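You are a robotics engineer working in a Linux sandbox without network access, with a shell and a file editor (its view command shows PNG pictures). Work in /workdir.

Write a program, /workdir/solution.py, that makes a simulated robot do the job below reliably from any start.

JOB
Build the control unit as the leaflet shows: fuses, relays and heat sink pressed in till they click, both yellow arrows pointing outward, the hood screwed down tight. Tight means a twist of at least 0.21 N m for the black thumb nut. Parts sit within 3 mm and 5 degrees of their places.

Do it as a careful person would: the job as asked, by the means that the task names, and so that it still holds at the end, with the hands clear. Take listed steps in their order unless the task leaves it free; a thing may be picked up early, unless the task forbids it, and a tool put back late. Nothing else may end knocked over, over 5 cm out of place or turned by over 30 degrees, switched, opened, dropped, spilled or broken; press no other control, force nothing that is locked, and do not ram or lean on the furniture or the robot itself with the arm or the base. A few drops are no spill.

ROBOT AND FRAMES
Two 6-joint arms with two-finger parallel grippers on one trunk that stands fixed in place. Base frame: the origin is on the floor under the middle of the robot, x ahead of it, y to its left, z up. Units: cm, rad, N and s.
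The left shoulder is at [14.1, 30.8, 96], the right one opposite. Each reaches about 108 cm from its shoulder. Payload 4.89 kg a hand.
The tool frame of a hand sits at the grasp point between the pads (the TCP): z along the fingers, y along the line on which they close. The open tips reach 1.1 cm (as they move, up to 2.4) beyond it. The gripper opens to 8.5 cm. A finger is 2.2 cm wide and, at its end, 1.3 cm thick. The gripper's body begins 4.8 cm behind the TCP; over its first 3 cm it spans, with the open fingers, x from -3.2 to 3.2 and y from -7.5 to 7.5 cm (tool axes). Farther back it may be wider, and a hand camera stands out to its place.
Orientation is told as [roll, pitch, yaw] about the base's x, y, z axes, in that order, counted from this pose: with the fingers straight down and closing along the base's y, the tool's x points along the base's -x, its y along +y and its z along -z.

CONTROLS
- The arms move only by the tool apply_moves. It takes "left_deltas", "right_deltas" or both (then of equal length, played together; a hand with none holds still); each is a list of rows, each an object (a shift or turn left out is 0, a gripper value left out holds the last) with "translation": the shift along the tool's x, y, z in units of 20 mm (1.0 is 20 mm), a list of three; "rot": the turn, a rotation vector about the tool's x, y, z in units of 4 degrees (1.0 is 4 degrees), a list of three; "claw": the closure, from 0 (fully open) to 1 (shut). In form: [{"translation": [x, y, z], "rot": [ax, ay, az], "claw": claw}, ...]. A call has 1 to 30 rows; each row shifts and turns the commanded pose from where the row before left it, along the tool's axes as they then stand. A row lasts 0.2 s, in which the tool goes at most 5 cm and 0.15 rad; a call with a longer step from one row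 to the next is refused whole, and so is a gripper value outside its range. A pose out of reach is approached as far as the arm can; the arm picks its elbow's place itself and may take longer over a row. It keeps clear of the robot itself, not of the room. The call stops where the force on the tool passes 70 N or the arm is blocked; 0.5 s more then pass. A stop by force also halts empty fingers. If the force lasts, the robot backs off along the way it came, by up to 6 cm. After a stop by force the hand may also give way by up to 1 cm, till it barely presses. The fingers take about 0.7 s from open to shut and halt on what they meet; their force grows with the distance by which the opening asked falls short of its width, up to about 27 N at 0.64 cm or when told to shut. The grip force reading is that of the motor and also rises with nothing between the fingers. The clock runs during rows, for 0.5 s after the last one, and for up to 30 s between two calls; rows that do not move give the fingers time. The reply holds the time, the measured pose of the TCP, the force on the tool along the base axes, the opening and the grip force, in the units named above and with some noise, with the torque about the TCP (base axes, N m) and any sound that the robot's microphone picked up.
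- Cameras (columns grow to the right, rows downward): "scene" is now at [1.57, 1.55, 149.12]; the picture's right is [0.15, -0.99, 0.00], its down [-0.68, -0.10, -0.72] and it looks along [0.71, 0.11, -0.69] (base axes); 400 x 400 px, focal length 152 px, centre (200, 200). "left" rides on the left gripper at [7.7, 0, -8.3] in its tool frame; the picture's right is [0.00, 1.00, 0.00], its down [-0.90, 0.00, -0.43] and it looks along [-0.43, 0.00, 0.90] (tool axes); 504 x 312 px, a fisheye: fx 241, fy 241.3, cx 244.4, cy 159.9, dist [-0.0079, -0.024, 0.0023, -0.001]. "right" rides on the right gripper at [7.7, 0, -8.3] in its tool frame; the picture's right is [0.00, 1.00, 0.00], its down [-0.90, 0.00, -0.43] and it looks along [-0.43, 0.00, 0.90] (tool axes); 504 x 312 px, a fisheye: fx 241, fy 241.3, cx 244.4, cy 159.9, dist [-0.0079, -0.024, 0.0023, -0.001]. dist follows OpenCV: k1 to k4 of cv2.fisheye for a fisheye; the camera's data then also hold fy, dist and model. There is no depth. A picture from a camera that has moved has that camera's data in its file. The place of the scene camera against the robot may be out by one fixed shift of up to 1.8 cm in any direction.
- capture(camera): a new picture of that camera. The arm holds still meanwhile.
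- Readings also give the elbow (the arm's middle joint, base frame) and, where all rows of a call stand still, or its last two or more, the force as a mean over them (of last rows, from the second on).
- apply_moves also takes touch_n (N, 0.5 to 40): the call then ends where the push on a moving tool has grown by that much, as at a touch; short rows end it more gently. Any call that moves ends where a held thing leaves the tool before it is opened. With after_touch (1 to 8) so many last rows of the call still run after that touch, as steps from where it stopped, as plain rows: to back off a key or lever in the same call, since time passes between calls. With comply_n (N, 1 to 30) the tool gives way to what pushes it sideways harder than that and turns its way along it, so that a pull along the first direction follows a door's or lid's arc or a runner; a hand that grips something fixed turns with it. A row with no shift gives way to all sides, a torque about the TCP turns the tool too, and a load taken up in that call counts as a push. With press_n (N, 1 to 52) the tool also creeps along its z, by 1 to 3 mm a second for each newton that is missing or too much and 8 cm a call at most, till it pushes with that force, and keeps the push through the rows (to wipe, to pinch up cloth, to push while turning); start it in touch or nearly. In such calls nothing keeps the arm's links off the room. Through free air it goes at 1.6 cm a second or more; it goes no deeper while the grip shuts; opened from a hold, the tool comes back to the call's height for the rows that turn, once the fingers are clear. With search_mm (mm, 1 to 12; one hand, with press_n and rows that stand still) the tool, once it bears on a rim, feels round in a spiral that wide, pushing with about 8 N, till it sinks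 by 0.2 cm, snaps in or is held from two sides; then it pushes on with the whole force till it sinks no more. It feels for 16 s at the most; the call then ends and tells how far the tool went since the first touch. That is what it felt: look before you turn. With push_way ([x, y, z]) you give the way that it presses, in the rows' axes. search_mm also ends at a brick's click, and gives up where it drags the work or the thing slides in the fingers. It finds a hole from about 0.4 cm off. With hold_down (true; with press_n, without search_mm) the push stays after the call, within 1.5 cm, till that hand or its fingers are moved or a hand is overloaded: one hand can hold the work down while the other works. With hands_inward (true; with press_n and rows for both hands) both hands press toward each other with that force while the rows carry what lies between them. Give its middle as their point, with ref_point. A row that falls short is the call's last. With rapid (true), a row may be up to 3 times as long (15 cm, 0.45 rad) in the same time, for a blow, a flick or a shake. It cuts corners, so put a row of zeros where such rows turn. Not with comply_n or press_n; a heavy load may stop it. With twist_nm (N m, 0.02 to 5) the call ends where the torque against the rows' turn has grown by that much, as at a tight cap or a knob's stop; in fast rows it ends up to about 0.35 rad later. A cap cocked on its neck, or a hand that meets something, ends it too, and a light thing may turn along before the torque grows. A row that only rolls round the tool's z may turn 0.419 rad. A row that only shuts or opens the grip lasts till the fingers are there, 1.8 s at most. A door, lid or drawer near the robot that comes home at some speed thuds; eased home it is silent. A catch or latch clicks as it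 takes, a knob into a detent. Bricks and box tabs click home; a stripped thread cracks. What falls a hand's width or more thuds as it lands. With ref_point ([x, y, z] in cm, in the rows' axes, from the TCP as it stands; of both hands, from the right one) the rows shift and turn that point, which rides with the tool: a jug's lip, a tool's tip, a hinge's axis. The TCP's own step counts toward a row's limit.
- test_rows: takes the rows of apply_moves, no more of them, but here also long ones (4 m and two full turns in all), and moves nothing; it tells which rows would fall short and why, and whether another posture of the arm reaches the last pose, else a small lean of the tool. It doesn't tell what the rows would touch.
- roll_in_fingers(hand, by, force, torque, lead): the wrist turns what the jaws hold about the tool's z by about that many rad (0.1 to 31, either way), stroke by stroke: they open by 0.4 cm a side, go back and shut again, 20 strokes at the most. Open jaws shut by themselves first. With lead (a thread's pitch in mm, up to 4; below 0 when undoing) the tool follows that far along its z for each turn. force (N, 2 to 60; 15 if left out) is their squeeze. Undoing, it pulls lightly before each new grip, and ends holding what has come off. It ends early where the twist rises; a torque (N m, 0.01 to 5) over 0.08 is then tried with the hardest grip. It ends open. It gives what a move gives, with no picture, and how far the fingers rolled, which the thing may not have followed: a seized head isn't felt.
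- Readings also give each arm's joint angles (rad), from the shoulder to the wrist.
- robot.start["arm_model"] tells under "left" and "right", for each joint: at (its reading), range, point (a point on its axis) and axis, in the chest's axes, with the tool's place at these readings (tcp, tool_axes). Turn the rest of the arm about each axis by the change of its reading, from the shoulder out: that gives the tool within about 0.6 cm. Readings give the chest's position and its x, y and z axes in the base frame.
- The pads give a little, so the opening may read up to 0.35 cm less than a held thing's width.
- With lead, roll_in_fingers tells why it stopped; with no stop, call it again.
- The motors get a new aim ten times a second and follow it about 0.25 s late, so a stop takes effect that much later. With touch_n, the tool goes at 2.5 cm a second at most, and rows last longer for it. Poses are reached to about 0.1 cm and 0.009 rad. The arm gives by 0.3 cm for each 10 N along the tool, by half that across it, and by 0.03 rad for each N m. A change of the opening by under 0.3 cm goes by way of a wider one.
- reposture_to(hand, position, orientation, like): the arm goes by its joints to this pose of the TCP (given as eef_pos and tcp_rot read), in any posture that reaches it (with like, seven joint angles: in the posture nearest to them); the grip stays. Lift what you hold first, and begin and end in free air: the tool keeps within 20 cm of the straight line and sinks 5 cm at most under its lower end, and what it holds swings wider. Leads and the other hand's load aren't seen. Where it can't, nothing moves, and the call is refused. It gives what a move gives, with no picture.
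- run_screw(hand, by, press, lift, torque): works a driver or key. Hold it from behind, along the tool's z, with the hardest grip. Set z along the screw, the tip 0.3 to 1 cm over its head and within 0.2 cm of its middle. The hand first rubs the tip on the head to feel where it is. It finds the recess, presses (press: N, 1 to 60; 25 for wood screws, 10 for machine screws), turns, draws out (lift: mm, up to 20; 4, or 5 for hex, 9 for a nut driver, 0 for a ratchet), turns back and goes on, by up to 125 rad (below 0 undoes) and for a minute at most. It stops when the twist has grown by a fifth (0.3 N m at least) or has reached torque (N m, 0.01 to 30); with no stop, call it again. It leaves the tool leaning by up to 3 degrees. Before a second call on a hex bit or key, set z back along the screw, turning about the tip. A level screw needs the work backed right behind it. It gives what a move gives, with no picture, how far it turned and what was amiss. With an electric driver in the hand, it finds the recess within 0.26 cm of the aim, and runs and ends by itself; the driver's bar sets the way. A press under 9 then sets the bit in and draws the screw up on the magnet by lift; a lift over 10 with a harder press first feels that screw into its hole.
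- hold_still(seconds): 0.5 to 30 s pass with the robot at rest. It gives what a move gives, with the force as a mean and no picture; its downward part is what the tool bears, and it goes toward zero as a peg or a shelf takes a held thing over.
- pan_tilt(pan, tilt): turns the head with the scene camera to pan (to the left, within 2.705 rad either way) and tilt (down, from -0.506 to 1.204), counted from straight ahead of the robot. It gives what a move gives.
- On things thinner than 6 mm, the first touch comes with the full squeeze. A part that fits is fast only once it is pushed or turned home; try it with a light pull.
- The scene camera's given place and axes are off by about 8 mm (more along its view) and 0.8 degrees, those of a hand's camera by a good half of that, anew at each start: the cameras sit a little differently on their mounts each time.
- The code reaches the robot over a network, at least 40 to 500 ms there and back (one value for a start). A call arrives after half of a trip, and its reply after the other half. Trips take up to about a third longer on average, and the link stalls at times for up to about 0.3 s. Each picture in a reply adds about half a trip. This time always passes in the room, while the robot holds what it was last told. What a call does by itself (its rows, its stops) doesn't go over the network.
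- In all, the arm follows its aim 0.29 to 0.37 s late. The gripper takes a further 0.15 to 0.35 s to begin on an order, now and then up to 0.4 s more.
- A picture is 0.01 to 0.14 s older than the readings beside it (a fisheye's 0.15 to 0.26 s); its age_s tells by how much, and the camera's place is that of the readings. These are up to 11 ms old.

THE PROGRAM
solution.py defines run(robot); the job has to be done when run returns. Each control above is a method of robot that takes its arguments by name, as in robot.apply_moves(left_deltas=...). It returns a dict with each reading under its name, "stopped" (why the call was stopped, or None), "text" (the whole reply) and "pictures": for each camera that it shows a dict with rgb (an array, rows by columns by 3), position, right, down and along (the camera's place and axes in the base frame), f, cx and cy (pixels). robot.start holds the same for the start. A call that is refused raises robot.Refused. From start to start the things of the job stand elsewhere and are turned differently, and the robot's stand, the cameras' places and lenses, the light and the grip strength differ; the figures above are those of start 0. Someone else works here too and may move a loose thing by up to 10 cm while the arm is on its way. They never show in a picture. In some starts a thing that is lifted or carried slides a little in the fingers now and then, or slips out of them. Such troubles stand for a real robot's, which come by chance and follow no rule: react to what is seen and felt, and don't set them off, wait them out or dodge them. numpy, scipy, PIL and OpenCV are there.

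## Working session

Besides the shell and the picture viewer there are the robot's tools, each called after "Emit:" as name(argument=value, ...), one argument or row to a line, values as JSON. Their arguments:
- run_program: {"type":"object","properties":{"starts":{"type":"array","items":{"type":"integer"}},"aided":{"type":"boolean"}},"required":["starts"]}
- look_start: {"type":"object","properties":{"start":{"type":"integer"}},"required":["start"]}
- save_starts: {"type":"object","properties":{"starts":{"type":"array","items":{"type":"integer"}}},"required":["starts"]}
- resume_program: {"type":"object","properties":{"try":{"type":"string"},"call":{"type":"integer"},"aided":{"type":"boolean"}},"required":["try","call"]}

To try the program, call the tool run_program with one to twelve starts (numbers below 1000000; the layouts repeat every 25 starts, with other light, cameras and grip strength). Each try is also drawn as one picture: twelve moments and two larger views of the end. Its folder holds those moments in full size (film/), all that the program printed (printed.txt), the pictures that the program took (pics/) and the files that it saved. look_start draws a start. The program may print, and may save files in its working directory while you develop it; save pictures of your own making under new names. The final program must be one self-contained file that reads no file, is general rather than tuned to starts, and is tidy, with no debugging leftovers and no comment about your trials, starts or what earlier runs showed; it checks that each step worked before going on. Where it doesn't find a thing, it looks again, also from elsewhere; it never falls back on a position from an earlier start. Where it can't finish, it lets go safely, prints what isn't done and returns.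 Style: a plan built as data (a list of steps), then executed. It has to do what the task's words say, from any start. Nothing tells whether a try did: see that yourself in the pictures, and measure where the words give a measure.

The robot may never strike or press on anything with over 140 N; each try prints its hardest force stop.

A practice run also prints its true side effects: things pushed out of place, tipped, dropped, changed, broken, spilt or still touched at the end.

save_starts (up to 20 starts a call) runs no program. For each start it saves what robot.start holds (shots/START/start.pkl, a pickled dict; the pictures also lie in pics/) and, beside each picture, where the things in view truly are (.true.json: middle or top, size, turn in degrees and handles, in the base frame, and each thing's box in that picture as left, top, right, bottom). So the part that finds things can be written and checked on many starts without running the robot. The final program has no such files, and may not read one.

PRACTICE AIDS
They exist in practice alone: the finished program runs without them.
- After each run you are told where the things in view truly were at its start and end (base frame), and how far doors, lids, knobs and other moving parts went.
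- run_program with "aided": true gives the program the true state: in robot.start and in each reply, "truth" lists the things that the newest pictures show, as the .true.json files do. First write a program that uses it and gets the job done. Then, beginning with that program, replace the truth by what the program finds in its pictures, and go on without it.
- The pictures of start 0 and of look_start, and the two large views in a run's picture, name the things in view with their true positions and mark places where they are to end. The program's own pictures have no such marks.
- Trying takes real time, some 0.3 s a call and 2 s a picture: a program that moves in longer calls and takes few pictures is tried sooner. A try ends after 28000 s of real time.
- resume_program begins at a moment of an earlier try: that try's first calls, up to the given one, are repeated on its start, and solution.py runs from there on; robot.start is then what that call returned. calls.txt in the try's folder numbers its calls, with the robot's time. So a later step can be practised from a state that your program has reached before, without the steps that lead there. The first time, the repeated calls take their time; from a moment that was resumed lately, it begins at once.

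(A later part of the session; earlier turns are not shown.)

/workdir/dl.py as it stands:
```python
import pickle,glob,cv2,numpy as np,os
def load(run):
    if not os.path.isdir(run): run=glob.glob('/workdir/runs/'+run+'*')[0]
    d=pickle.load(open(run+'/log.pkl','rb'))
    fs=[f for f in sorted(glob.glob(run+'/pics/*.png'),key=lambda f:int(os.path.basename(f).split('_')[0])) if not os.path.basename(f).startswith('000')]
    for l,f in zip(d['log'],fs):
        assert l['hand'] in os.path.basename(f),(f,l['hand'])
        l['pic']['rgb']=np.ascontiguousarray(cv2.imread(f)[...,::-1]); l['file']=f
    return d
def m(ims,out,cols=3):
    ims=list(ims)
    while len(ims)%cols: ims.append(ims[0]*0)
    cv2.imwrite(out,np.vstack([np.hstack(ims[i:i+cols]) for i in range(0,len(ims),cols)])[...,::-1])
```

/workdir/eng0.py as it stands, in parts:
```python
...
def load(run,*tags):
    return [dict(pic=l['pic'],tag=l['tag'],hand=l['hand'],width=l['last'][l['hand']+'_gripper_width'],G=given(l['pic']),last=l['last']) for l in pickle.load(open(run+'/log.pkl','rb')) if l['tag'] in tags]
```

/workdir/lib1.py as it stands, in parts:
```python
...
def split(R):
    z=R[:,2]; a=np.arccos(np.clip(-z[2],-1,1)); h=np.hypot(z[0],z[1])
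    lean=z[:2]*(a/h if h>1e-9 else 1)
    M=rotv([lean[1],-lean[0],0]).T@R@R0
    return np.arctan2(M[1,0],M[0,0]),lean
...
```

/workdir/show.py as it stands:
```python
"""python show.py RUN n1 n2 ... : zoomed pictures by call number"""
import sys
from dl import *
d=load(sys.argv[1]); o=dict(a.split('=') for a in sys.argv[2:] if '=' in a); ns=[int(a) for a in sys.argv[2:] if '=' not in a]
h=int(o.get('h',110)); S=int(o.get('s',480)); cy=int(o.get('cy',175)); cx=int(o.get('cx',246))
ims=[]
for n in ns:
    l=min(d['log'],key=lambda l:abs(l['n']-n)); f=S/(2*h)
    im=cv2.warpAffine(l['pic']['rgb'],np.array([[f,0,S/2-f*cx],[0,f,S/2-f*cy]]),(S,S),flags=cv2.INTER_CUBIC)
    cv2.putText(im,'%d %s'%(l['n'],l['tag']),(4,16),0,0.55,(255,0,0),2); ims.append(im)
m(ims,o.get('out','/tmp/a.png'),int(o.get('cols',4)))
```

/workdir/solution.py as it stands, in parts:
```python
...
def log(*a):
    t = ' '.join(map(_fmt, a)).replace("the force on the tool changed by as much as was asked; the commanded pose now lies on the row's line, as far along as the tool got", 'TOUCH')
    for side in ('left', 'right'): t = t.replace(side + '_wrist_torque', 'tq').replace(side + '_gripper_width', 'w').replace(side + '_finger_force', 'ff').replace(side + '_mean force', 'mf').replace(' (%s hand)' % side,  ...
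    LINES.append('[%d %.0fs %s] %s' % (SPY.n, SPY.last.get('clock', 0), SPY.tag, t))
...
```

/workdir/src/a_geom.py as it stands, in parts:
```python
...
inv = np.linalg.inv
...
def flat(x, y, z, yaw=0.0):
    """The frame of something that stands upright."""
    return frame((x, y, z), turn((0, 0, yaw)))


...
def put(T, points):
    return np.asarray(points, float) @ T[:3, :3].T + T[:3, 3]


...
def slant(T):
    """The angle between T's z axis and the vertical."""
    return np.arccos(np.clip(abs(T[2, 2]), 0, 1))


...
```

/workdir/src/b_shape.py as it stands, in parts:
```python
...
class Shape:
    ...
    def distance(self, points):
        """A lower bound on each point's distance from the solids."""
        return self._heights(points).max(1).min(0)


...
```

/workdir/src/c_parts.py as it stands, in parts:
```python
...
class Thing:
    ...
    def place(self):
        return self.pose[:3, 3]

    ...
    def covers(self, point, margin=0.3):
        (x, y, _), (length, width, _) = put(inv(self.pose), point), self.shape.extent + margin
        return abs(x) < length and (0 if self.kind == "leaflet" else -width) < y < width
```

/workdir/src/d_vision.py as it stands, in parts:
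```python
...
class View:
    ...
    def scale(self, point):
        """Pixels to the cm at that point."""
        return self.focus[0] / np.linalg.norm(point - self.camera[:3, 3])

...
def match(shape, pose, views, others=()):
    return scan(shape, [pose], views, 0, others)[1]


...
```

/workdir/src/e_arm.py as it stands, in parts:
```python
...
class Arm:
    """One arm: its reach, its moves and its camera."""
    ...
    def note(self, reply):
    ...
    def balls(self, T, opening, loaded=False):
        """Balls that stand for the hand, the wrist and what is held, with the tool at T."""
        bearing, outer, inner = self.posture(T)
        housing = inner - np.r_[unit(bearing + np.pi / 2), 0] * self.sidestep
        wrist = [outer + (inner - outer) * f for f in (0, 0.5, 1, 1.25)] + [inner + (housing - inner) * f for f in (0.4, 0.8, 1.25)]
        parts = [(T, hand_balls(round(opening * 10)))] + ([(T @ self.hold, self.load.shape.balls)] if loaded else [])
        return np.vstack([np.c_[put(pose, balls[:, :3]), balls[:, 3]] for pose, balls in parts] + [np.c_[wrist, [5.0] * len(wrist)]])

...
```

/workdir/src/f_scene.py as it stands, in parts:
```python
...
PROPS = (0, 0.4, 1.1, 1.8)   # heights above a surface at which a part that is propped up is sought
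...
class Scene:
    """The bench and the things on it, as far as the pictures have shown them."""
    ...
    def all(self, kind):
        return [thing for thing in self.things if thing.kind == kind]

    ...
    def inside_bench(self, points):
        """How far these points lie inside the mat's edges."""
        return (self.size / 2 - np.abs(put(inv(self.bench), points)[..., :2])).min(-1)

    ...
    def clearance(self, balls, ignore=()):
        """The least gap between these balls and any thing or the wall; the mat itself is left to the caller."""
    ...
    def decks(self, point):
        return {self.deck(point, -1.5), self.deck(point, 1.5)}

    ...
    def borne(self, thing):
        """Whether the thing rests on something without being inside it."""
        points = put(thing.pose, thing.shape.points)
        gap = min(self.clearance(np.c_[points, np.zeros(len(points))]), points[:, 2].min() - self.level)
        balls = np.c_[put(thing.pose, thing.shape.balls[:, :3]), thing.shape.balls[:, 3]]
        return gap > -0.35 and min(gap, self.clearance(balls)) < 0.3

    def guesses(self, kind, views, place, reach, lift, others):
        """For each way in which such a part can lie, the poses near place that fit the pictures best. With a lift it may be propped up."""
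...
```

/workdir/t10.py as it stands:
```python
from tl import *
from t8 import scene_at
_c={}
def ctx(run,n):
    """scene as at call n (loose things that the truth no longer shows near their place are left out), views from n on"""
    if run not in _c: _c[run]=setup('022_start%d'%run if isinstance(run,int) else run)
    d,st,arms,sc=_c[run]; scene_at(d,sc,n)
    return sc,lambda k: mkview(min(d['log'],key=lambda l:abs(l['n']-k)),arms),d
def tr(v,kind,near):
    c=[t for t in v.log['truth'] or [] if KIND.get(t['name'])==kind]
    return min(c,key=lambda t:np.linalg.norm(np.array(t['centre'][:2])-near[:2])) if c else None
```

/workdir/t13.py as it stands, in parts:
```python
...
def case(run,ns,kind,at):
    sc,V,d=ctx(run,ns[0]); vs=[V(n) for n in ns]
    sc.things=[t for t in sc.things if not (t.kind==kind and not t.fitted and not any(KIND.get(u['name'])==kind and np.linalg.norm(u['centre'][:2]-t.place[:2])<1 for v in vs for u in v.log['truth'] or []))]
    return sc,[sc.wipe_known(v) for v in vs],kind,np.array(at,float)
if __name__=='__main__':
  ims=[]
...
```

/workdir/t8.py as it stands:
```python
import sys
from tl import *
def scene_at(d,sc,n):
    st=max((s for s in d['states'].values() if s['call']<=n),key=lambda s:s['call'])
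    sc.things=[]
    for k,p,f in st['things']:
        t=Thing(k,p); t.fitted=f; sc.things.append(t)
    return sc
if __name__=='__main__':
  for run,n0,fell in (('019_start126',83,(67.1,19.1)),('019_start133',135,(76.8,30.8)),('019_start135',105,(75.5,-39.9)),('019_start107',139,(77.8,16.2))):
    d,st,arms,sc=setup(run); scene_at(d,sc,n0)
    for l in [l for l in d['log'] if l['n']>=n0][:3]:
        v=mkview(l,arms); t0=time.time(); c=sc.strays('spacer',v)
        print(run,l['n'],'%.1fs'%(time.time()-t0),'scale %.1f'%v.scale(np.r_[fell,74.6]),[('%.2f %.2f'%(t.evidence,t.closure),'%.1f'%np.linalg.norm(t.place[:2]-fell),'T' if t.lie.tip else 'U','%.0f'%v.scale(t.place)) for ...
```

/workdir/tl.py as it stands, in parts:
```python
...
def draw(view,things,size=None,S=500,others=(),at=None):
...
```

```bash
cd /workdir; cat > cl.py <<'E'
import sys,pickle,numpy as np
np.set_printoptions(precision=2,suppress=True,linewidth=200)
d=pickle.load(open('/workdir/runs/%s/log.pkl'%sys.argv[1],'rb'))
for spec in sys.argv[2:]:
    a,b=map(int,spec.split('-'))
    for c in d['calls']:
        if a<=c['n']<=b:
            s=c['kw'].get('hand') or ('left' if 'left_deltas' in c['kw'] else 'right'); r=c['r']
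            print(c['n'],c['kw'],'%.0fs'%r['clock'],r[s+'_eef_pos'],r[s+'_tcp_rot'],'F',r[s+'_wrist_force'],'T',r[s+'_wrist_torque'],'w',r[s+'_gripper_width'],(r['stopped'] or '')[:60],[ (k,r[k]) for k in r if 'reach' in k or 'heard' in k])
    print()
E
python cl.py 023_start102 84-90; python cl.py 023_start104 269-275 340-346;  python cl.py 023_start114 108-114 176-181 306-309; python show.py 023_start102 86 h=150 cy=160 out=/tmp/b.png; python show.py 023_start104 271 h=150 cy=160 out=/tmp/c.png;  python show.py 023_start114 111 306 h=150 cy=160 out=/tmp/d.png; python -c "
import cv2,numpy as np
I=[cv2.imread('/tmp/%s.png'%k) for k in 'bcd']; cv2.imwrite('/tmp/a.png',np.hstack([I[0][:,:480],I[1][:,:480],I[2][:,:960]]))"
```

```text
84 {'right_deltas': 3} 224s [85.22, -38.1, 81.8] [0.005, 0.0, -1.621] F [0.2, -0.1, 0.0] T [0.0, 0.0, 0.02] w 2.73  []
85 {'right_deltas': 15} 228s [84.33, -37.46, 78.57] [-0.009, -0.785, -0.942] F [-0.1, 0.7, 0.4] T [0.03, 0.0, 0.0] w 2.73  []
87 {'right_deltas': 4} 230s [84.4, -37.26, 78.56] [-0.009, -0.785, -0.934] F [-0.4, -0.5, 0.2] T [0.01, -0.01, -0.01] w 2.73  []
88 {'right_deltas': 6, 'touch_n': 5} 232s [84.5, -37.3, 77.11] [-0.009, -0.785, -0.932] F [0.2, -1.4, 0.1] T [-0.05, 0.0, -0.01] w 2.73 stopped in row 5 (right hand): the force on the tool changed []
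89 {'right_deltas': 2} 233s [84.5, -37.3, 77.12] [-0.009, -0.785, -0.932] F [-0.1, -0.3, 0.3] T [-0.01, 0.03, -0.03] w 2.73  []
90 {'right_deltas': 3} 235s [84.5, -37.3, 77.12] [-0.009, -0.785, -0.932] F [0.6, -0.7, -0.6] T [-0.01, 0.04, 0.0] w 3.73  []

269 {'left_deltas': 3} 687s [93.57, 38.4, 81.93] [0.0, -0.003, -1.387] F [-0.4, 0.4, 0.1] T [0.01, 0.0, -0.02] w 2.68  []
270 {'left_deltas': 22} 692s [92.63, 37.84, 78.54] [-0.002, -0.789, 0.658] F [0.3, 0.0, 0.4] T [0.01, 0.0, 0.02] w 2.68  []
272 {'left_deltas': 4} 694s [92.6, 37.7, 78.53] [-0.002, -0.789, 0.682] F [0.1, -0.3, 0.5] T [0.02, 0.01, 0.01] w 2.68  []
273 {'left_deltas': 6, 'touch_n': 5} 696s [92.7, 37.73, 77.26] [-0.009, -0.794, 0.688] F [0.2, 0.5, -0.1] T [0.01, -0.01, 0.0] w 2.68  []
274 {'left_deltas': 3} 698s [92.77, 37.6, 77.51] [-0.018, -0.799, 0.693] F [2.9, -1.9, 12.4] T [0.04, -0.17, -0.01] w 0.0  []
275 {'left_deltas': 2} 699s [92.76, 37.61, 77.5] [-0.016, -0.799, 0.693] F [1.8, -1.2, 12.8] T [0.04, -0.15, -0.01] w 0.0  []

340 {'left_deltas': 3} 870s [92.39, 38.04, 76.94] [0.0, -0.783, 0.7] F [-0.5, -0.5, -0.9] T [-0.01, 0.0, 0.01] w 1.09  []
341 {'left_deltas': 5} 871s [92.39, 38.06, 78.78] [0.004, -0.78, 0.698] F [-0.3, -0.1, -0.5] T [0.0, 0.02, 0.03] w 1.09  []
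343 {'left_deltas': 18} 877s [89.23, 37.98, 77.61] [-0.004, 0.785, 1.201] F [-0.6, -0.1, 0.5] T [-0.02, 0.02, 0.04] w 1.09  []
344 {'left_deltas': 13, 'touch_n': 4} 879s [89.18, 37.98, 76.48] [-0.003, 0.785, 1.203] F [-0.1, 0.9, 0.8] T [-0.04, 0.07, -0.01] w 1.09 stopped in row 7 (left hand): the force on the tool changed  []
345 {'left_deltas': 3} 881s [89.18, 37.98, 76.49] [-0.003, 0.785, 1.203] F [-0.2, -0.1, 0.3] T [0.01, 0.03, 0.0] w 2.8  []
346 {'left_deltas': 3} 882s [89.17, 38.09, 78.87] [-0.003, 0.784, 1.203] F [0.0, 0.4, -0.2] T [0.0, 0.0, -0.02] w 2.8  []

108 {'right_deltas': 3} 298s [68.16, -46.87, 81.95] [-0.005, -0.002, -1.793] F [0.2, -0.8, -0.2] T [-0.06, 0.0, -0.02] w 2.77  []
109 {'right_deltas': 30} 305s [67.41, -46.12, 81.69] [-0.469, 0.677, 1.69] F [0.6, -0.2, -0.3] T [0.0, 0.01, -0.01] w 2.77  []
110 {'right_deltas': 9} 308s [67.27, -45.95, 78.38] [-0.002, 0.915, 2.367] F [0.4, -0.2, -0.4] T [0.01, -0.01, -0.01] w 2.77  []
112 {'right_deltas': 4} 310s [67.41, -45.96, 78.36] [-0.002, 0.915, 2.28] F [-0.5, -0.5, 0.2] T [-0.03, 0.03, 0.02] w 2.77  []
113 {'right_deltas': 6, 'touch_n': 5} 312s [67.42, -45.96, 77.65] [-0.005, 0.913, 2.279] F [0.5, 0.5, -0.1] T [0.06, 0.0, 0.03] w 2.77 stopped in row 4 (right hand): the force on the tool changed []
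114 {'right_deltas': 2} 313s [67.42, -45.96, 77.66] [-0.005, 0.913, 2.279] F [0.4, -0.9, 0.3] T [0.06, 0.03, 0.03] w 2.77  []

176 {'right_deltas': 9} 523s [67.35, -46.02, 78.45] [0.001, 0.909, 2.342] F [0.3, 0.4, -0.6] T [0.0, -0.02, 0.0] w 2.75  []
178 {'right_deltas': 4} 526s [67.34, -46.02, 78.45] [0.002, 0.91, 2.359] F [0.1, 0.1, -0.3] T [-0.01, -0.01, 0.0] w 2.75  []
179 {'right_deltas': 6, 'touch_n': 5} 528s [67.34, -46.02, 76.52] [0.002, 0.91, 2.359] F [0.9, 0.9, -0.1] T [0.04, 0.02, 0.04] w 2.75  []
180 {'right_deltas': 3} 530s [67.33, -46.02, 76.52] [0.002, 0.91, 2.359] F [0.4, -0.6, 0.5] T [0.02, -0.02, 0.01] w 1.13  []
181 {'right_deltas': 5} 532s [67.33, -46.04, 78.64] [0.002, 0.91, 2.359] F [0.0, -0.3, -0.2] T [0.02, 0.0, 0.0] w 1.13  []

307 {'right_deltas': 5} 906s [80.6, -33.58, 78.39] [0.0, 0.908, 2.527] F [-0.3, -0.2, -0.2] T [0.01, 0.0, 0.03] w 2.71  []
308 {'right_deltas': 6, 'touch_n': 5} 908s [80.76, -33.54, 78.59] [-0.014, 0.916, 2.517] F [-1.7, 1.1, -0.6] T [-0.1, -0.17, -0.03] w 2.71 stopped in row 4 (right hand): the arm was blocked (forearm  []
309 {'right_deltas': 2} 909s [80.91, -33.57, 78.47] [-0.012, 0.913, 2.519] F [-0.3, -0.5, -0.2] T [-0.03, 0.04, -0.02] w 2.71  []
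```

View /tmp/a.png

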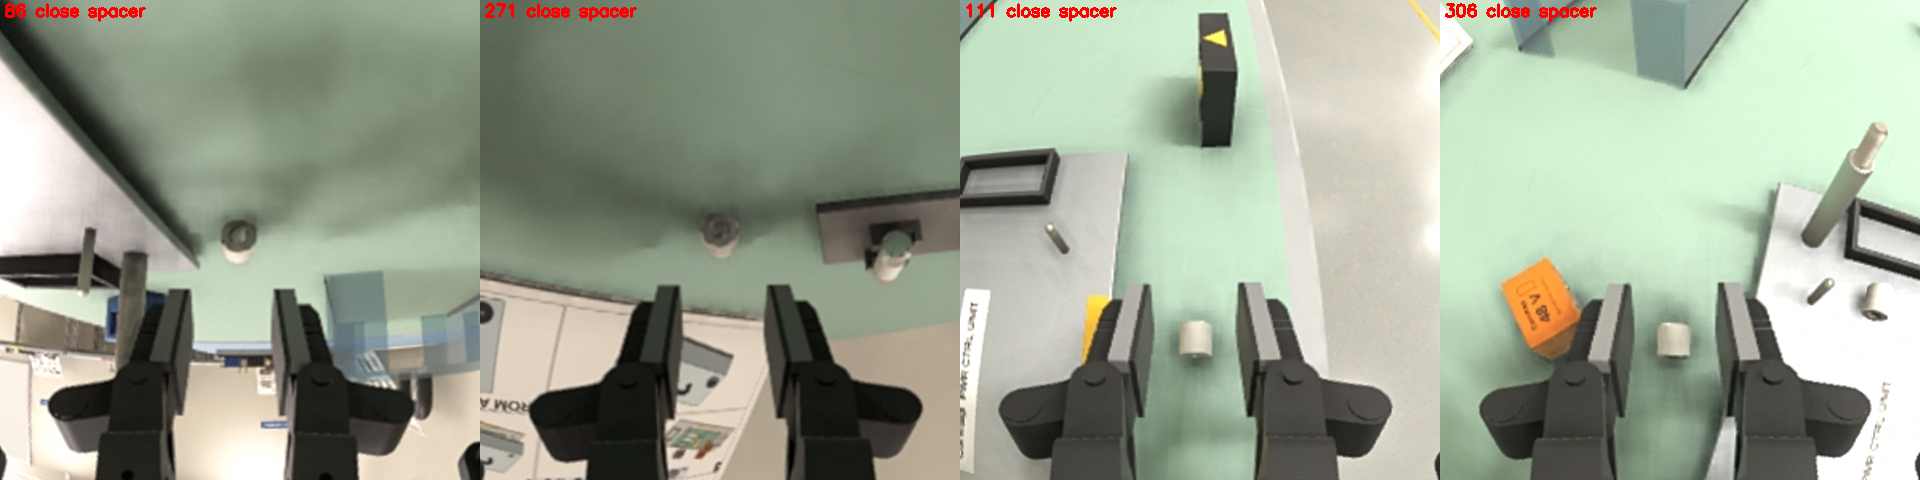

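```bash
cd /workdir; python - <<'E'
import pickle
for run,ns in (('023_start104',(272,273,274,295,317,339)),('023_start102',(88,109)),('023_start114',(113,135,157,308,330,352))):
    d=pickle.load(open('/workdir/runs/%s/log.pkl'%run,'rb'))
    for c in d['calls']:
        if c['n'] in ns:
            s='left' if 'left_deltas' in c['kw'] else 'right'; r=c['r']
            print(run,c['n'],r[s+'_eef_pos'],r[s+'_joint angles'],r[s+'_elbow'],r[s+'_wrist_force'],r[s+'_wrist_torque'],(r['stopped'] or '')[:130])
print(d['start'].keys())
import glob
st=pickle.load(open(glob.glob('/workdir/shots/*/start.pkl')[0],'rb')); print(st['arm_model']['left'])
E
```

```text
023_start104 272 [92.6, 37.7, 78.53] [0.023, 1.066, 0.0, 1.264, 2.986, 2.047, 0.541] [43.24, 40.58, 116.6] [0.1, -0.3, 0.5] [0.02, 0.01, 0.01] 
023_start104 273 [92.7, 37.73, 77.26] [0.023, 1.094, 0.0, 1.253, 3.009, 2.047, 0.541] [43.7, 40.43, 115.44] [0.2, 0.5, -0.1] [0.01, -0.01, 0.0] 
023_start104 274 [92.77, 37.6, 77.51] [0.024, 1.091, 0.0, 1.255, 3.016, 2.047, 0.543] [43.44, 40.21, 115.54] [2.9, -1.9, 12.4] [0.04, -0.17, -0.01] 
023_start104 295 [92.35, 38.1, 77.79] [0.005, 1.075, 0.0, 1.297, 3.068, 1.998, 0.469] [43.3, 41.02, 116.12] [-0.7, 0.5, -0.1] [-0.05, 0.03, -0.04] 
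023_start104 317 [92.25, 38.12, 77.46] [0.016, 1.082, 0.0, 1.278, 3.026, 2.039, 0.532] [43.63, 40.66, 115.89] [0.4, -0.4, 0.2] [-0.02, 0.01, 0.01] 
023_start104 339 [92.43, 38.09, 77.08] [0.021, 1.093, 0.0, 1.257, 2.995, 2.058, 0.557] [43.78, 40.43, 115.41] [0.6, 0.3, -0.2] [-0.02, 0.0, 0.0] 
023_start102 88 [84.5, -37.3, 77.11] [0.075, 0.986, 0.0, 1.452, 2.92, 2.218, 0.846] [41.03, -38.56, 119.65] [0.2, -1.4, 0.1] [-0.05, 0.0, -0.01] stopped in row 5 (right hand): the force on the tool changed by as much as was asked; the commanded pose now lies on the row's lin
023_start102 109 [84.47, -37.13, 77.09] [0.079, 0.986, 0.0, 1.445, 2.902, 2.225, 0.878] [41.21, -38.31, 119.25] [0.5, 0.0, 1.0] [-0.01, 0.02, -0.02] stopped in row 5 (right hand): the force on the tool changed by as much as was asked; the commanded pose now lies on the row's lin
023_start114 113 [67.42, -45.96, 77.65] [-0.059, 0.852, 0.0, 2.065, 3.651, 2.171, -2.578] [38.07, -43.29, 123.85] [0.5, 0.5, -0.1] [0.06, 0.0, 0.03] stopped in row 4 (right hand): the force on the tool changed by as much as was asked; the commanded pose now lies on the row's lin
023_start114 135 [67.43, -46.0, 77.84] [-0.056, 0.843, 0.0, 2.058, 3.615, 2.189, -2.553] [37.43, -42.78, 124.48] [0.3, -0.2, -0.4] [0.01, 0.03, -0.01] stopped in row 3 (right hand): the force on the tool changed by as much as was asked; the commanded pose now lies on the row's lin
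023_start114 157 [67.38, -46.07, 77.14] [-0.072, 0.866, 0.0, 2.073, 3.693, 2.14, -2.616] [38.38, -43.62, 123.69] [-0.1, -0.8, 0.4] [-0.03, -0.02, -0.03] stopped in row 5 (right hand): the force on the tool changed by as much as was asked; the commanded pose now lies on the row's lin
023_start114 308 [80.76, -33.54, 78.59] [0.099, 0.956, 0.0, 1.681, 3.417, 2.112, -2.651] [40.53, -37.79, 120.61] [-1.7, 1.1, -0.6] [-0.1, -0.17, -0.03] stopped in row 4 (right hand): the arm was blocked (forearm on something outside); the commanded pose is now the measured one
023_start114 330 [80.69, -33.64, 76.99] [0.086, 0.979, 0.0, 1.698, 3.477, 2.061, -2.721] [41.2, -38.29, 119.76] [-0.5, -0.1, 0.9] [-0.08, -0.02, 0.01] stopped in row 6 (right hand): the force on the tool changed by as much as was asked; the commanded pose now lies on the row's lin
023_start114 352 [80.58, -33.67, 77.01] [0.07, 0.972, 0.0, 1.721, 3.513, 2.011, -2.766] [41.07, -38.73, 119.81] [0.7, -0.3, 0.5] [-0.05, 0.01, 0.0] stopped in row 5 (right hand): the force on the tool changed by as much as was asked; the commanded pose now lies on the row's lin
dict_keys(['stopped', 'text', 'clock', 'left_eef_pos', 'left_tcp_rot', 'left_wrist_force', 'left_wrist_torque', 'left_gripper_width', 'left_finger_force', 'left_joint angles', 'left_elbow', 'right_eef_pos', 'right_tcp_rot', 'right_wrist_force', 'right_wrist_torque', 'right_gripper_width', 'right_finger_force', 'right_joint angles', 'right_elbow', 'chest position', 'chest axes', 'head pan, tilt', 'arm_model'])
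{'at': [-0.54088, -0.32201, 0.0, 2.1019, 1.77989, 1.5708, -0.54088], 'range': [[-2.96706, 2.96706], [-1.65806, 1.95477], [0.0, 0.0], [0.03491, 2.86234], [-1.15192, 4.76475], [-2.96706, 2.96706], [-3.05433, 3.05433]], 'point': [[6.0, 42.0, 0.0], [13.11, 30.17, 0.0], [13.11, 30.17, 0.0], [-5.17, 34.47, 40.31], [27.7, 54.22, 32.18], [34.24, 43.33, 32.18], [42.81, 48.48, 22.18]], 'axis': [[0.0, 0.0, -1.0], [-0.5149, 0.8572, 0.0], [0.0, 0.0, 0.0], [-0.5149, 0.8572, 0.0], [0.5149, -0.8572, 0.0], [0.8572, 0.5149, 0.0001], [-0.0001, 0.0, 1.0]], 'slides': [False, False, False, False, False, False, False], 'tcp': [42.82, 48.48, 7.98], 'tool_axes': [[-1.0, 0.0, -0.0001], [0.0, 1.0, 0.0], [0.0001, 0.0, -1.0]]}
```

```bash
cd /workdir; cat > t17.py <<'E'
from t10 import *
class R: pass
for run,ns in (('023_start104',(273,295,317,339,344)),('023_start102',(88,109)),('023_start114',(113,135,157,179,308,330,352))):
    for n in ns:
        sc,V,d=ctx(run,n); c=[c for c in d['calls'] if c['n']==n][0]; s='left' if 'left_deltas' in c['kw'] else 'right'
        r=R(); r.start=pickle.load(open('/workdir/shots/0/start.pkl','rb')) if os.path.exists('/workdir/shots/0/start.pkl') else None
        r.start=dict(d['start'],arm_model=d['start']['arm_model']); a=Arm(r,s); a.note(c['r'])
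        B=a.balls(a.pose,a.opening); nh=len(B)-7
        low=B[:,2]-B[:,3]-74; g=np.array([sc.clearance(b[None],sc.all('spacer')) for b in B])
        i=int(np.argmin(g)); j=nh+int(np.argmin(low[nh:])); cam=low[nh-4:nh].min()
        near=min((t for t in sc.things if t.kind!='spacer'),key=lambda t:t.shape.distance(put(inv(t.pose),B[i:i+1,:3]))[0])
        print(run[-3:],n,'wrist low %.1f (ball %d at %s inside %.1f) cam low %.1f'%(low[j],j-nh,B[j,:3].round(0),sc.inside_bench(B[j,:3]),cam),'| gap %.1f ball %d'%(g[i],i-nh),B[i].round(1),near.kind,'local',put(inv(a.pose),B[i,:3]).round(1))
print(a.wrist_link,a.hand_length,a.sidestep)
E
timeout 300 python t17.py
```

```text
104 273 wrist low 7.5 (ball 3 at [69. 27. 87.] inside 8.1) cam low 1.8 | gap 0.8 ball -67 [92.3 39.7 75.5  0.5] rest local [0.6 1.9 1.9]
104 295 wrist low 7.6 (ball 3 at [69. 28. 87.] inside 7.3) cam low 2.3 | gap 1.3 ball -67 [92.1 40.1 76.   0.5] rest local [0.6 1.9 1.9]
104 317 wrist low 7.6 (ball 3 at [69. 28. 87.] inside 7.6) cam low 2.0 | gap 1.0 ball -67 [91.8 40.1 75.7  0.5] rest local [0.6 1.9 1.9]
104 339 wrist low 7.6 (ball 3 at [69. 27. 87.] inside 8.1) cam low 1.7 | gap 0.6 ball -67 [91.9 40.1 75.3  0.5] rest local [0.6 1.8 1.9]
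104 344 wrist low 14.6 (ball 0 at [95. 54. 94.] inside 33.9) cam low 11.7 | gap 0.8 ball -46 [87.3 41.  78.   1.5] fuse local [-0.5  2.8 -2.7]
102 88 wrist low 9.4 (ball 3 at [ 63. -24.  88.] inside 16.0) cam low 1.8 | gap 0.1 ball -116 [ 83.5 -39.1  75.4   0.5] chassis local [ 0.6 -1.9  1.9]
102 109 wrist low 9.6 (ball 3 at [ 64. -24.  89.] inside 16.2) cam low 1.8 | gap 0.1 ball -116 [ 83.4 -39.   75.3   0.5] chassis local [ 0.6 -1.9  1.9]
114 113 wrist low 5.1 (ball 3 at [ 46. -31.  84.] inside -0.5) cam low 12.2 | gap -0.1 ball -10 [ 60.7 -38.2  85.6   4.2] chassis local [  0.   0. -13.]
114 135 wrist low 5.5 (ball 3 at [ 46. -31.  85.] inside -0.2) cam low 12.5 | gap -0.3 ball -10 [ 60.9 -38.1  85.8   4.2] chassis local [  0.   0. -13.]
114 157 wrist low 4.5 (ball 3 at [ 45. -31.  83.] inside -1.0) cam low 11.7 | gap 0.3 ball -11 [ 62.  -40.3  83.3   4.2] chassis local [  0.  -0. -10.]
114 179 wrist low 3.6 (ball 3 at [ 45. -32.  83.] inside -1.5) cam low 11.1 | gap 0.3 ball -111 [ 69.6 -44.6  75.6   0.5] chassis local [-0.4 -2.6  1. ]
114 308 wrist low 5.5 (ball 3 at [ 56. -23.  85.] inside 12.3) cam low 13.2 | gap -0.3 ball 5 [ 59.  -34.   86.3   5. ] chassis local [ -4.5  12.8 -18.7]
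114 330 wrist low 3.9 (ball 3 at [ 56. -24.  83.] inside 11.4) cam low 11.6 | gap -0.0 ball -101 [ 82.9 -32.   76.7   0.5] relay local [ 0.4 -2.5  1. ]
114 352 wrist low 3.8 (ball 3 at [ 55. -25.  83.] inside 10.6) cam low 11.6 | gap 0.1 ball -101 [ 82.7 -31.9  76.7   0.5] relay local [ 0.4 -2.5  1. ]
9.997628000000002 24.210000000000008 13.395928000000001
```

```bash
cd /workdir; for r in 103 104 109 100; do grep -n "fell\|identify\|strays\|slipped" runs/023_start$r/dev.txt | sed 's/np.float64//g; s/array//g; s/{.name.: //; s/.size.: \[[^]]*\], //; s/, .foot_top_z.: \[[^]]*\]}//' | cut -c1-210 | grep -v "strays \[\]" | sed "s/^[0-9]*:/$r /" | if [ $r = 100 ] || [ $r = 103 ]; then head -24; else grep fuse; fi; done
```

```text
103 [74 223s around spacer] strays ['0.45 [61.9 44.7 74.1]']
103 [80 253s examine spacer] identify ((0.5942868231359735), ([61.994, 44.675, 74.051]), Lie(spin=0, tip=0), (0.0)) TRUE [62.0, 44.6, 74.6] yaw 54.0 tilt 0
103 [93 285s seat spacer] slipped [63.641 42.174 76.887]
103 [98 295s around spacer] fell 'white spacer', 'centre': [61.4, 48.8, 74.6], 'yaw': 32.0, 'tilt': 0 [63.641 42.174 76.887] [-22.759 -13.296   0.549]
103 [102 307s around spacer] strays ['0.58 [61.4 48.9 74.1]']
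103 [108 337s examine spacer] identify ((0.5638803411638598), ([61.394, 48.853, 74.051]), Lie(spin=0, tip=0), (0.0)) TRUE [61.4, 48.8, 74.6] yaw 32.0 tilt 0
103 [143 414s seat spacer] slipped [73.852 12.673 77.562]
103 [148 424s around spacer] fell 'white spacer', 'centre': [74.7, 11.2, 74.6], 'yaw': 178.0, 'tilt': 0 [73.852 12.673 77.562] [14.806  0.069  0.549]
103 [152 436s around spacer] strays ['0.42 [74.7 11.3 74.1]']
103 [158 461s examine spacer] identify ((0.4608374692808558), ([74.681, 11.269, 74.051]), Lie(spin=0, tip=0), (0.0)) TRUE [74.7, 11.2, 74.6] yaw 178.0 tilt 0
103 [190 532s seat spacer] slipped [80.37  21.589 82.671]
103 [212 606s seat spacer] fell 'white spacer', 'centre': [78.9, 20.1, 78.0], 'yaw': -31.0, 'tilt': 0 [80.37  21.589 82.671] [5.973 4.206 3.949]
103 [230 650s search] strays ['0.27 [85.2 36.4 74.1]']
103 [236 666s examine spacer] identify ((0.4609060091044874), ([85.236, 36.389, 74.051]), Lie(spin=0, tip=0), (0.0)) TRUE [85.3, 36.4, 74.6] yaw 157.0 tilt 0
103 [249 695s seat spacer] slipped [81.613 33.904 79.082]
103 [254 706s around spacer] fell 'white spacer', 'centre': [78.5, 36.0, 75.3], 'yaw': -119.0, 'tilt': 0 [81.613 33.904 79.082] [-9.983  3.759  1.249]
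103 [258 718s around spacer] strays ['0.41 [78.5 36.  74.7]', '0.19 [60.  35.2 74.1]']
103 [264 750s examine spacer] identify ((0.4829516892660136), ([78.472, 35.977, 74.815]), Lie(spin=0, tip=0), (0.022352377135618343)) TRUE [78.5, 36.0, 75.3] yaw -119.0 tilt 0
103 [326 895s seat fuse] slipped [75.476 26.328 81.047]
103 [331 907s around fuse] fell 'cartridge fuse', 'centre': [75.4, 32.2, 77.2], 'yaw': 118.0, 'tilt': 9 [75.476 26.328 81.047] [-6.627  0.742  3.149]
103 [437 1187s around fuse] strays ['0.28 [75.4 32.1 77.2]', '0.28 [75.4 32.1 77.2]', '0.27 [75.4 32.1 77.2]']
103 [444 1236s examine fuse] identify ((0.324166702735246), ([75.407, 32.197, 77.178]), Lie(spin=0, tip=0), (0.0035471784327255106)) TRUE [75.4, 32.2, 77.2] yaw 118.0 tilt 9
103 [457 1268s seat fuse] slipped [71.606 21.933 81.312]
104 [475 1152s seat fuse] slipped [76.743 31.058 81.146]
104 [480 1163s around fuse] fell 'cartridge fuse', 'centre': [83.4, 38.0, 74.5], 'yaw': -152.0, 'tilt': 132 [76.743 31.058 81.146] [-6.944  8.677  0.513]
104 [484 1174s around fuse] strays ['0.26 [83.4 38.1 74.5]']
104 [490 1218s examine fuse] identify ((0.3085294833740821), ([83.406, 38.14 , 74.487]), Lie(spin=0, tip=0), (0.0)) TRUE [83.4, 38.0, 74.5] yaw -152.0 tilt 132
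104 [527 1294s seat fuse] slipped [71.797 27.511 80.972]
104 [532 1305s around fuse] fell 'cartridge fuse', 'centre': [72.4, 30.3, 77.1], 'yaw': 94.0, 'tilt': 21 [71.797 27.511 80.972] [ 0.826 -2.314  3.113]
104 [536 1316s around fuse] strays ['0.21 [72.5 30.5 76.5]']
104 [542 1354s examine fuse] identify ((0.22053143330315994), ([72.445, 30.475, 76.477]), Lie(spin=0, tip=0), (0.0)) TRUE [72.4, 30.3, 77.1] yaw 94.0 tilt 21
104 [542 1354s examine fuse] strays ['0.21 [72.5 30.5 76.5]']
109 [191 450s seat fuse] slipped [ 83.15  -31.213  81.262]
109 [196 462s around fuse] fell 'cartridge fuse', 'centre': [86.0, -32.5, 77.0], 'yaw': 135.0, 'tilt': 164 [ 83.15  -31.213  81.262] [4.792 3.167 2.912]
109 [200 473s around fuse] strays ['0.35 [ 85.9 -32.5  77. ]', '0.35 [ 85.9 -32.5  77. ]']
109 [206 519s examine fuse] identify ((0.3581954397116547), ([ 85.935, -32.512,  76.964]), Lie(spin=0, tip=0), (0.24363658318316933)) TRUE [86.0, -32.5, 77.0] yaw 135.0 tilt 164
109 [225 566s around fuse] strays ['0.27 [ 88.7 -25.1  74.6]', '0.18 [ 88.1 -32.4  74.6]']
109 [231 612s examine fuse] identify ((0.29273275834259), ([ 88.705, -25.109,  74.588]), Lie(spin=0, tip=0), (0.0)) TRUE [88.8, -25.1, 74.5] yaw 135.0 tilt 171
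109 [262 684s seat fuse] slipped [ 82.297 -31.597  81.304]
109 [267 696s around fuse] fell 'cartridge fuse', 'centre': [84.1, -30.7, 77.0], 'yaw': -50.0, 'tilt': 65 [ 82.297 -31.597  81.304] [2.134 2.996 2.912]
109 [271 707s around fuse] strays ['0.36 [ 84.1 -30.6  77. ]', '0.36 [ 84.1 -30.6  77. ]', '0.36 [ 84.1 -30.6  77. ]']
109 [277 753s examine fuse] identify ((0.39035772329254126), ([ 84.072, -30.637,  76.97 ]), Lie(spin=0, tip=0), (0.24654979219828818)) TRUE [84.1, -30.7, 77.0] yaw -50.0 tilt 65
109 [296 799s around fuse] strays ['0.27 [ 86.9 -23.4  74.6]', '0.23 [ 79.5 -23.9  74.6]']
109 [302 845s examine fuse] identify ((0.3004697092397358), ([ 86.906, -23.381,  74.588]), Lie(spin=0, tip=0), (0.0)) TRUE [87.0, -23.4, 74.5] yaw -50.0 tilt 63
100 [78 191s seat spacer] slipped [64.444 31.857 76.148]
100 [87 210s around spacer] strays ['0.21 [70.7 37.  74.6]', '0.19 [70.8 25.  74.6]']
100 [93 244s examine spacer] identify None TRUE [69.1, 4.0, 74.6] yaw -19.0 tilt 0
100 [99 261s examine spacer] identify None TRUE [69.1, 4.0, 74.6] yaw -19.0 tilt 0
100 [111 289s seat spacer] fell 'white spacer', 'centre': [70.6, 37.1, 77.9], 'yaw': 71.0, 'tilt': 0 [64.444 31.857 76.148] [-6.12  -4.14   3.892]
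100 [161 396s seat spacer] slipped [74.804 29.418 76.741]
100 [166 405s around spacer] fell 'white spacer', 'centre': [75.9, 30.6, 75.3], 'yaw': 142.0, 'tilt': 0 [74.804 29.418 76.741] [0.334 1.226 1.292]
100 [170 415s around spacer] strays ['0.29 [76.  30.6 74.6]']
100 [176 435s examine spacer] identify ((0.29894103127517885), ([75.935, 30.588, 74.638]), Lie(spin=0, tip=0), (0.0)) TRUE [75.9, 30.6, 75.3] yaw 142.0 tilt 0
100 [199 480s around spacer] strays ['0.16 [75.1 39.8 74.6]']
100 [205 506s examine spacer] identify None TRUE [70.7, 37.0, 75.3] yaw 70.0 tilt 0
100 [205 506s examine spacer] strays ['0.24 [71.2 37.1 74. ]', '0.17 [75.1 39.8 74.6]']
100 [211 540s examine spacer] identify None TRUE [70.7, 37.0, 75.3] yaw 70.0 tilt 0
100 [226 576s seat spacer] slipped [79.514 26.716 82.473]
100 [231 586s around spacer] fell 'white spacer', 'centre': [78.3, 34.2, 75.3], 'yaw': 80.0, 'tilt': 0 [79.514 26.716 82.473] [-3.251  3.537  1.292]
100 [235 596s around spacer] strays ['0.45 [78.3 34.2 74.6]', '0.45 [78.3 34.2 74.6]', '0.45 [78.3 34.2 74.6]', '0.45 [78.3 34.2 74.6]']
100 [241 629s examine spacer] identify ((0.4514060747203037), ([78.319, 34.202, 74.638]), Lie(spin=0, tip=0), (0.0)) TRUE [78.3, 34.2, 75.3] yaw 80.0 tilt 0
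100 [263 678s around spacer] strays ['0.21 [79.  37.  74.6]', '0.19 [87.5 39.4 74.2]']
100 [269 709s examine spacer] identify ((0.16560672056273645), ([78.768, 37.04 , 74.638]), Lie(spin=0, tip=1.5707963267948966), (0.0)) TRUE [70.7, 37.0, 75.3] yaw 70.0 tilt 0
100 [275 726s examine spacer] identify None TRUE [70.7, 37.0, 75.3] yaw 70.0 tilt 0
100 [281 739s search] strays ['0.18 [108.1  44.2  74. ]']
100 [287 751s examine spacer] identify None TRUE [70.7, 37.0, 75.3] yaw 70.0 tilt 0
100 [319 798s search] strays ['0.36 [82.3  5.2 79.8]']
100 [325 810s examine spacer] identify None TRUE [78.7, 25.0, 75.3] yaw -11.0 tilt 0
```

```bash
cd /workdir; cat > t18.py <<'E'
from t13 import *
C2=[('023_start104',(538,540,542),'fuse',(72.4,30.3,77.1)),('023_start114',(243,245,247),'spacer',(79.1,-42.0,75.3)),('023_start103',(331,333,335),'fuse',(75.4,32.2,77.2)),('023_start100',(172,174,176),'spacer',(75.9,30.6,75.3)),('023_start109',(227,229,231),'fuse',(88.8,-25.1,74.5)),('023_start104',(486,488,490),'fuse',(83.4,38,74.5))]
if __name__=='__main__':
  ims=[]
  for c in C2:
    sc,vs,kind,at=case(*c); B={}
    def bb(t):
        points = put(t.pose, t.shape.points)
        t.gap=min(sc.clearance(np.c_[points, np.zeros(len(points))]), points[:, 2].min() - sc.level); t.ok=Scene.borne(sc,t); return True
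    sc.borne=bb; others=[t for t in sc.things if t.covers(at,4)]; res=[]
    print(c[:2],[v.log['n'] for v in vs])
    for z in sc.decks(at):
        for lift in PROPS:
            for t in sc.guesses(kind,vs,np.r_[at[:2],z],1.2,lift,others):
                res.append(t); print('    z%.1f %s %s ev %.2f m %.2f slant %.2f gap %.2f %s %s'%(z,lift,'T' if t.lie.tip else 'U',t.evidence,match(t.shape,t.pose,vs,others),slant(t.pose),t.gap,t.ok,t.place.round(2)))
    del sc.borne
    best=max(res,key=lambda t:t.evidence,default=Thing(kind,flat(*at)))
    ims.append(np.vstack([draw(v,[best],S=260,size=best.shape.extent.max()*v.scale(at)+12) for v in vs]))
  cv2.imwrite('/tmp/a.png',np.hstack(ims)[...,::-1])
E
timeout 500 python t18.py
```

```text
('023_start104', (538, 540, 542)) [538, 540, 542]
    z76.0 0 U ev 0.23 m 0.27 slant 0.00 gap -0.01 True [72.45 30.48 76.48]
    z76.0 1.1 U ev 0.18 m 0.24 slant 0.03 gap 0.19 True [72.38 30.62 77.6 ]
('023_start114', (243, 245, 247)) [243, 245, 247]
    z74.8 0 U ev 0.17 m 0.24 slant 0.00 gap -0.00 True [ 78.55 -42.22  74.77]
    z74.8 0 T ev 0.20 m 0.30 slant 0.00 gap -0.00 True [ 78.5  -42.26  74.77]
    z74.8 0 T ev 0.29 m 0.41 slant 0.00 gap -0.00 True [ 78.68 -42.06  74.77]
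    z74.8 0.4 U ev 0.26 m 0.31 slant 0.12 gap 0.09 True [ 78.47 -42.33  74.93]
    z74.8 0.4 T ev 0.24 m 0.35 slant 0.01 gap 0.28 True [ 78.48 -42.27  75.06]
    z74.8 0.4 T ev 0.21 m 0.34 slant 0.00 gap 0.35 False [ 78.61 -42.11  75.13]
    z74.8 1.1 U ev 0.17 m 0.23 slant 0.20 gap 0.92 False [ 78.53 -42.22  75.8 ]
    z74.8 1.1 T ev 0.20 m 0.28 slant 0.03 gap 0.76 False [ 78.34 -42.32  75.54]
('023_start103', (331, 333, 335)) [331, 333, 335]
    z74.7 1.8 U ev 0.34 m 0.33 slant 0.04 gap 0.10 True [75.41 32.2  77.18]
    z76.0 0.4 U ev 0.34 m 0.33 slant 0.04 gap 0.10 True [75.41 32.2  77.18]
    z76.0 1.1 U ev 0.33 m 0.33 slant 0.04 gap 0.10 True [75.41 32.2  77.18]
('023_start100', (172, 174, 176)) [172, 174, 176]
    z74.6 0 U ev 0.30 m 0.45 slant 0.00 gap -0.00 True [75.93 30.59 74.64]
    z74.6 0.4 U ev 0.32 m 0.46 slant 0.03 gap 0.04 True [75.94 30.61 74.7 ]
    z74.6 0.4 T ev 0.19 m 0.19 slant 0.01 gap 0.41 False [75.73 30.64 75.06]
    z74.6 1.1 U ev 0.22 m 0.15 slant 0.06 gap 1.11 False [75.91 30.58 75.78]
    z74.6 1.1 T ev 0.18 m 0.20 slant 0.10 gap 1.06 False [75.82 30.56 75.75]
('023_start109', (227, 229, 231)) [227, 229, 231]
    z74.1 0 U ev 0.30 m 0.37 slant 0.00 gap -0.01 True [ 88.7  -25.11  74.59]
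    z74.1 0.4 U ev 0.22 m 0.26 slant 0.06 gap 0.32 False [ 88.7  -25.37  75.02]
('023_start104', (486, 488, 490)) [486, 488, 490]
    z74.0 0 U ev 0.34 m 0.38 slant 0.00 gap -0.01 True [83.42 38.12 74.49]
    z74.0 0.4 U ev 0.25 m 0.34 slant 0.11 gap -0.21 True [83.41 38.14 74.48]
```

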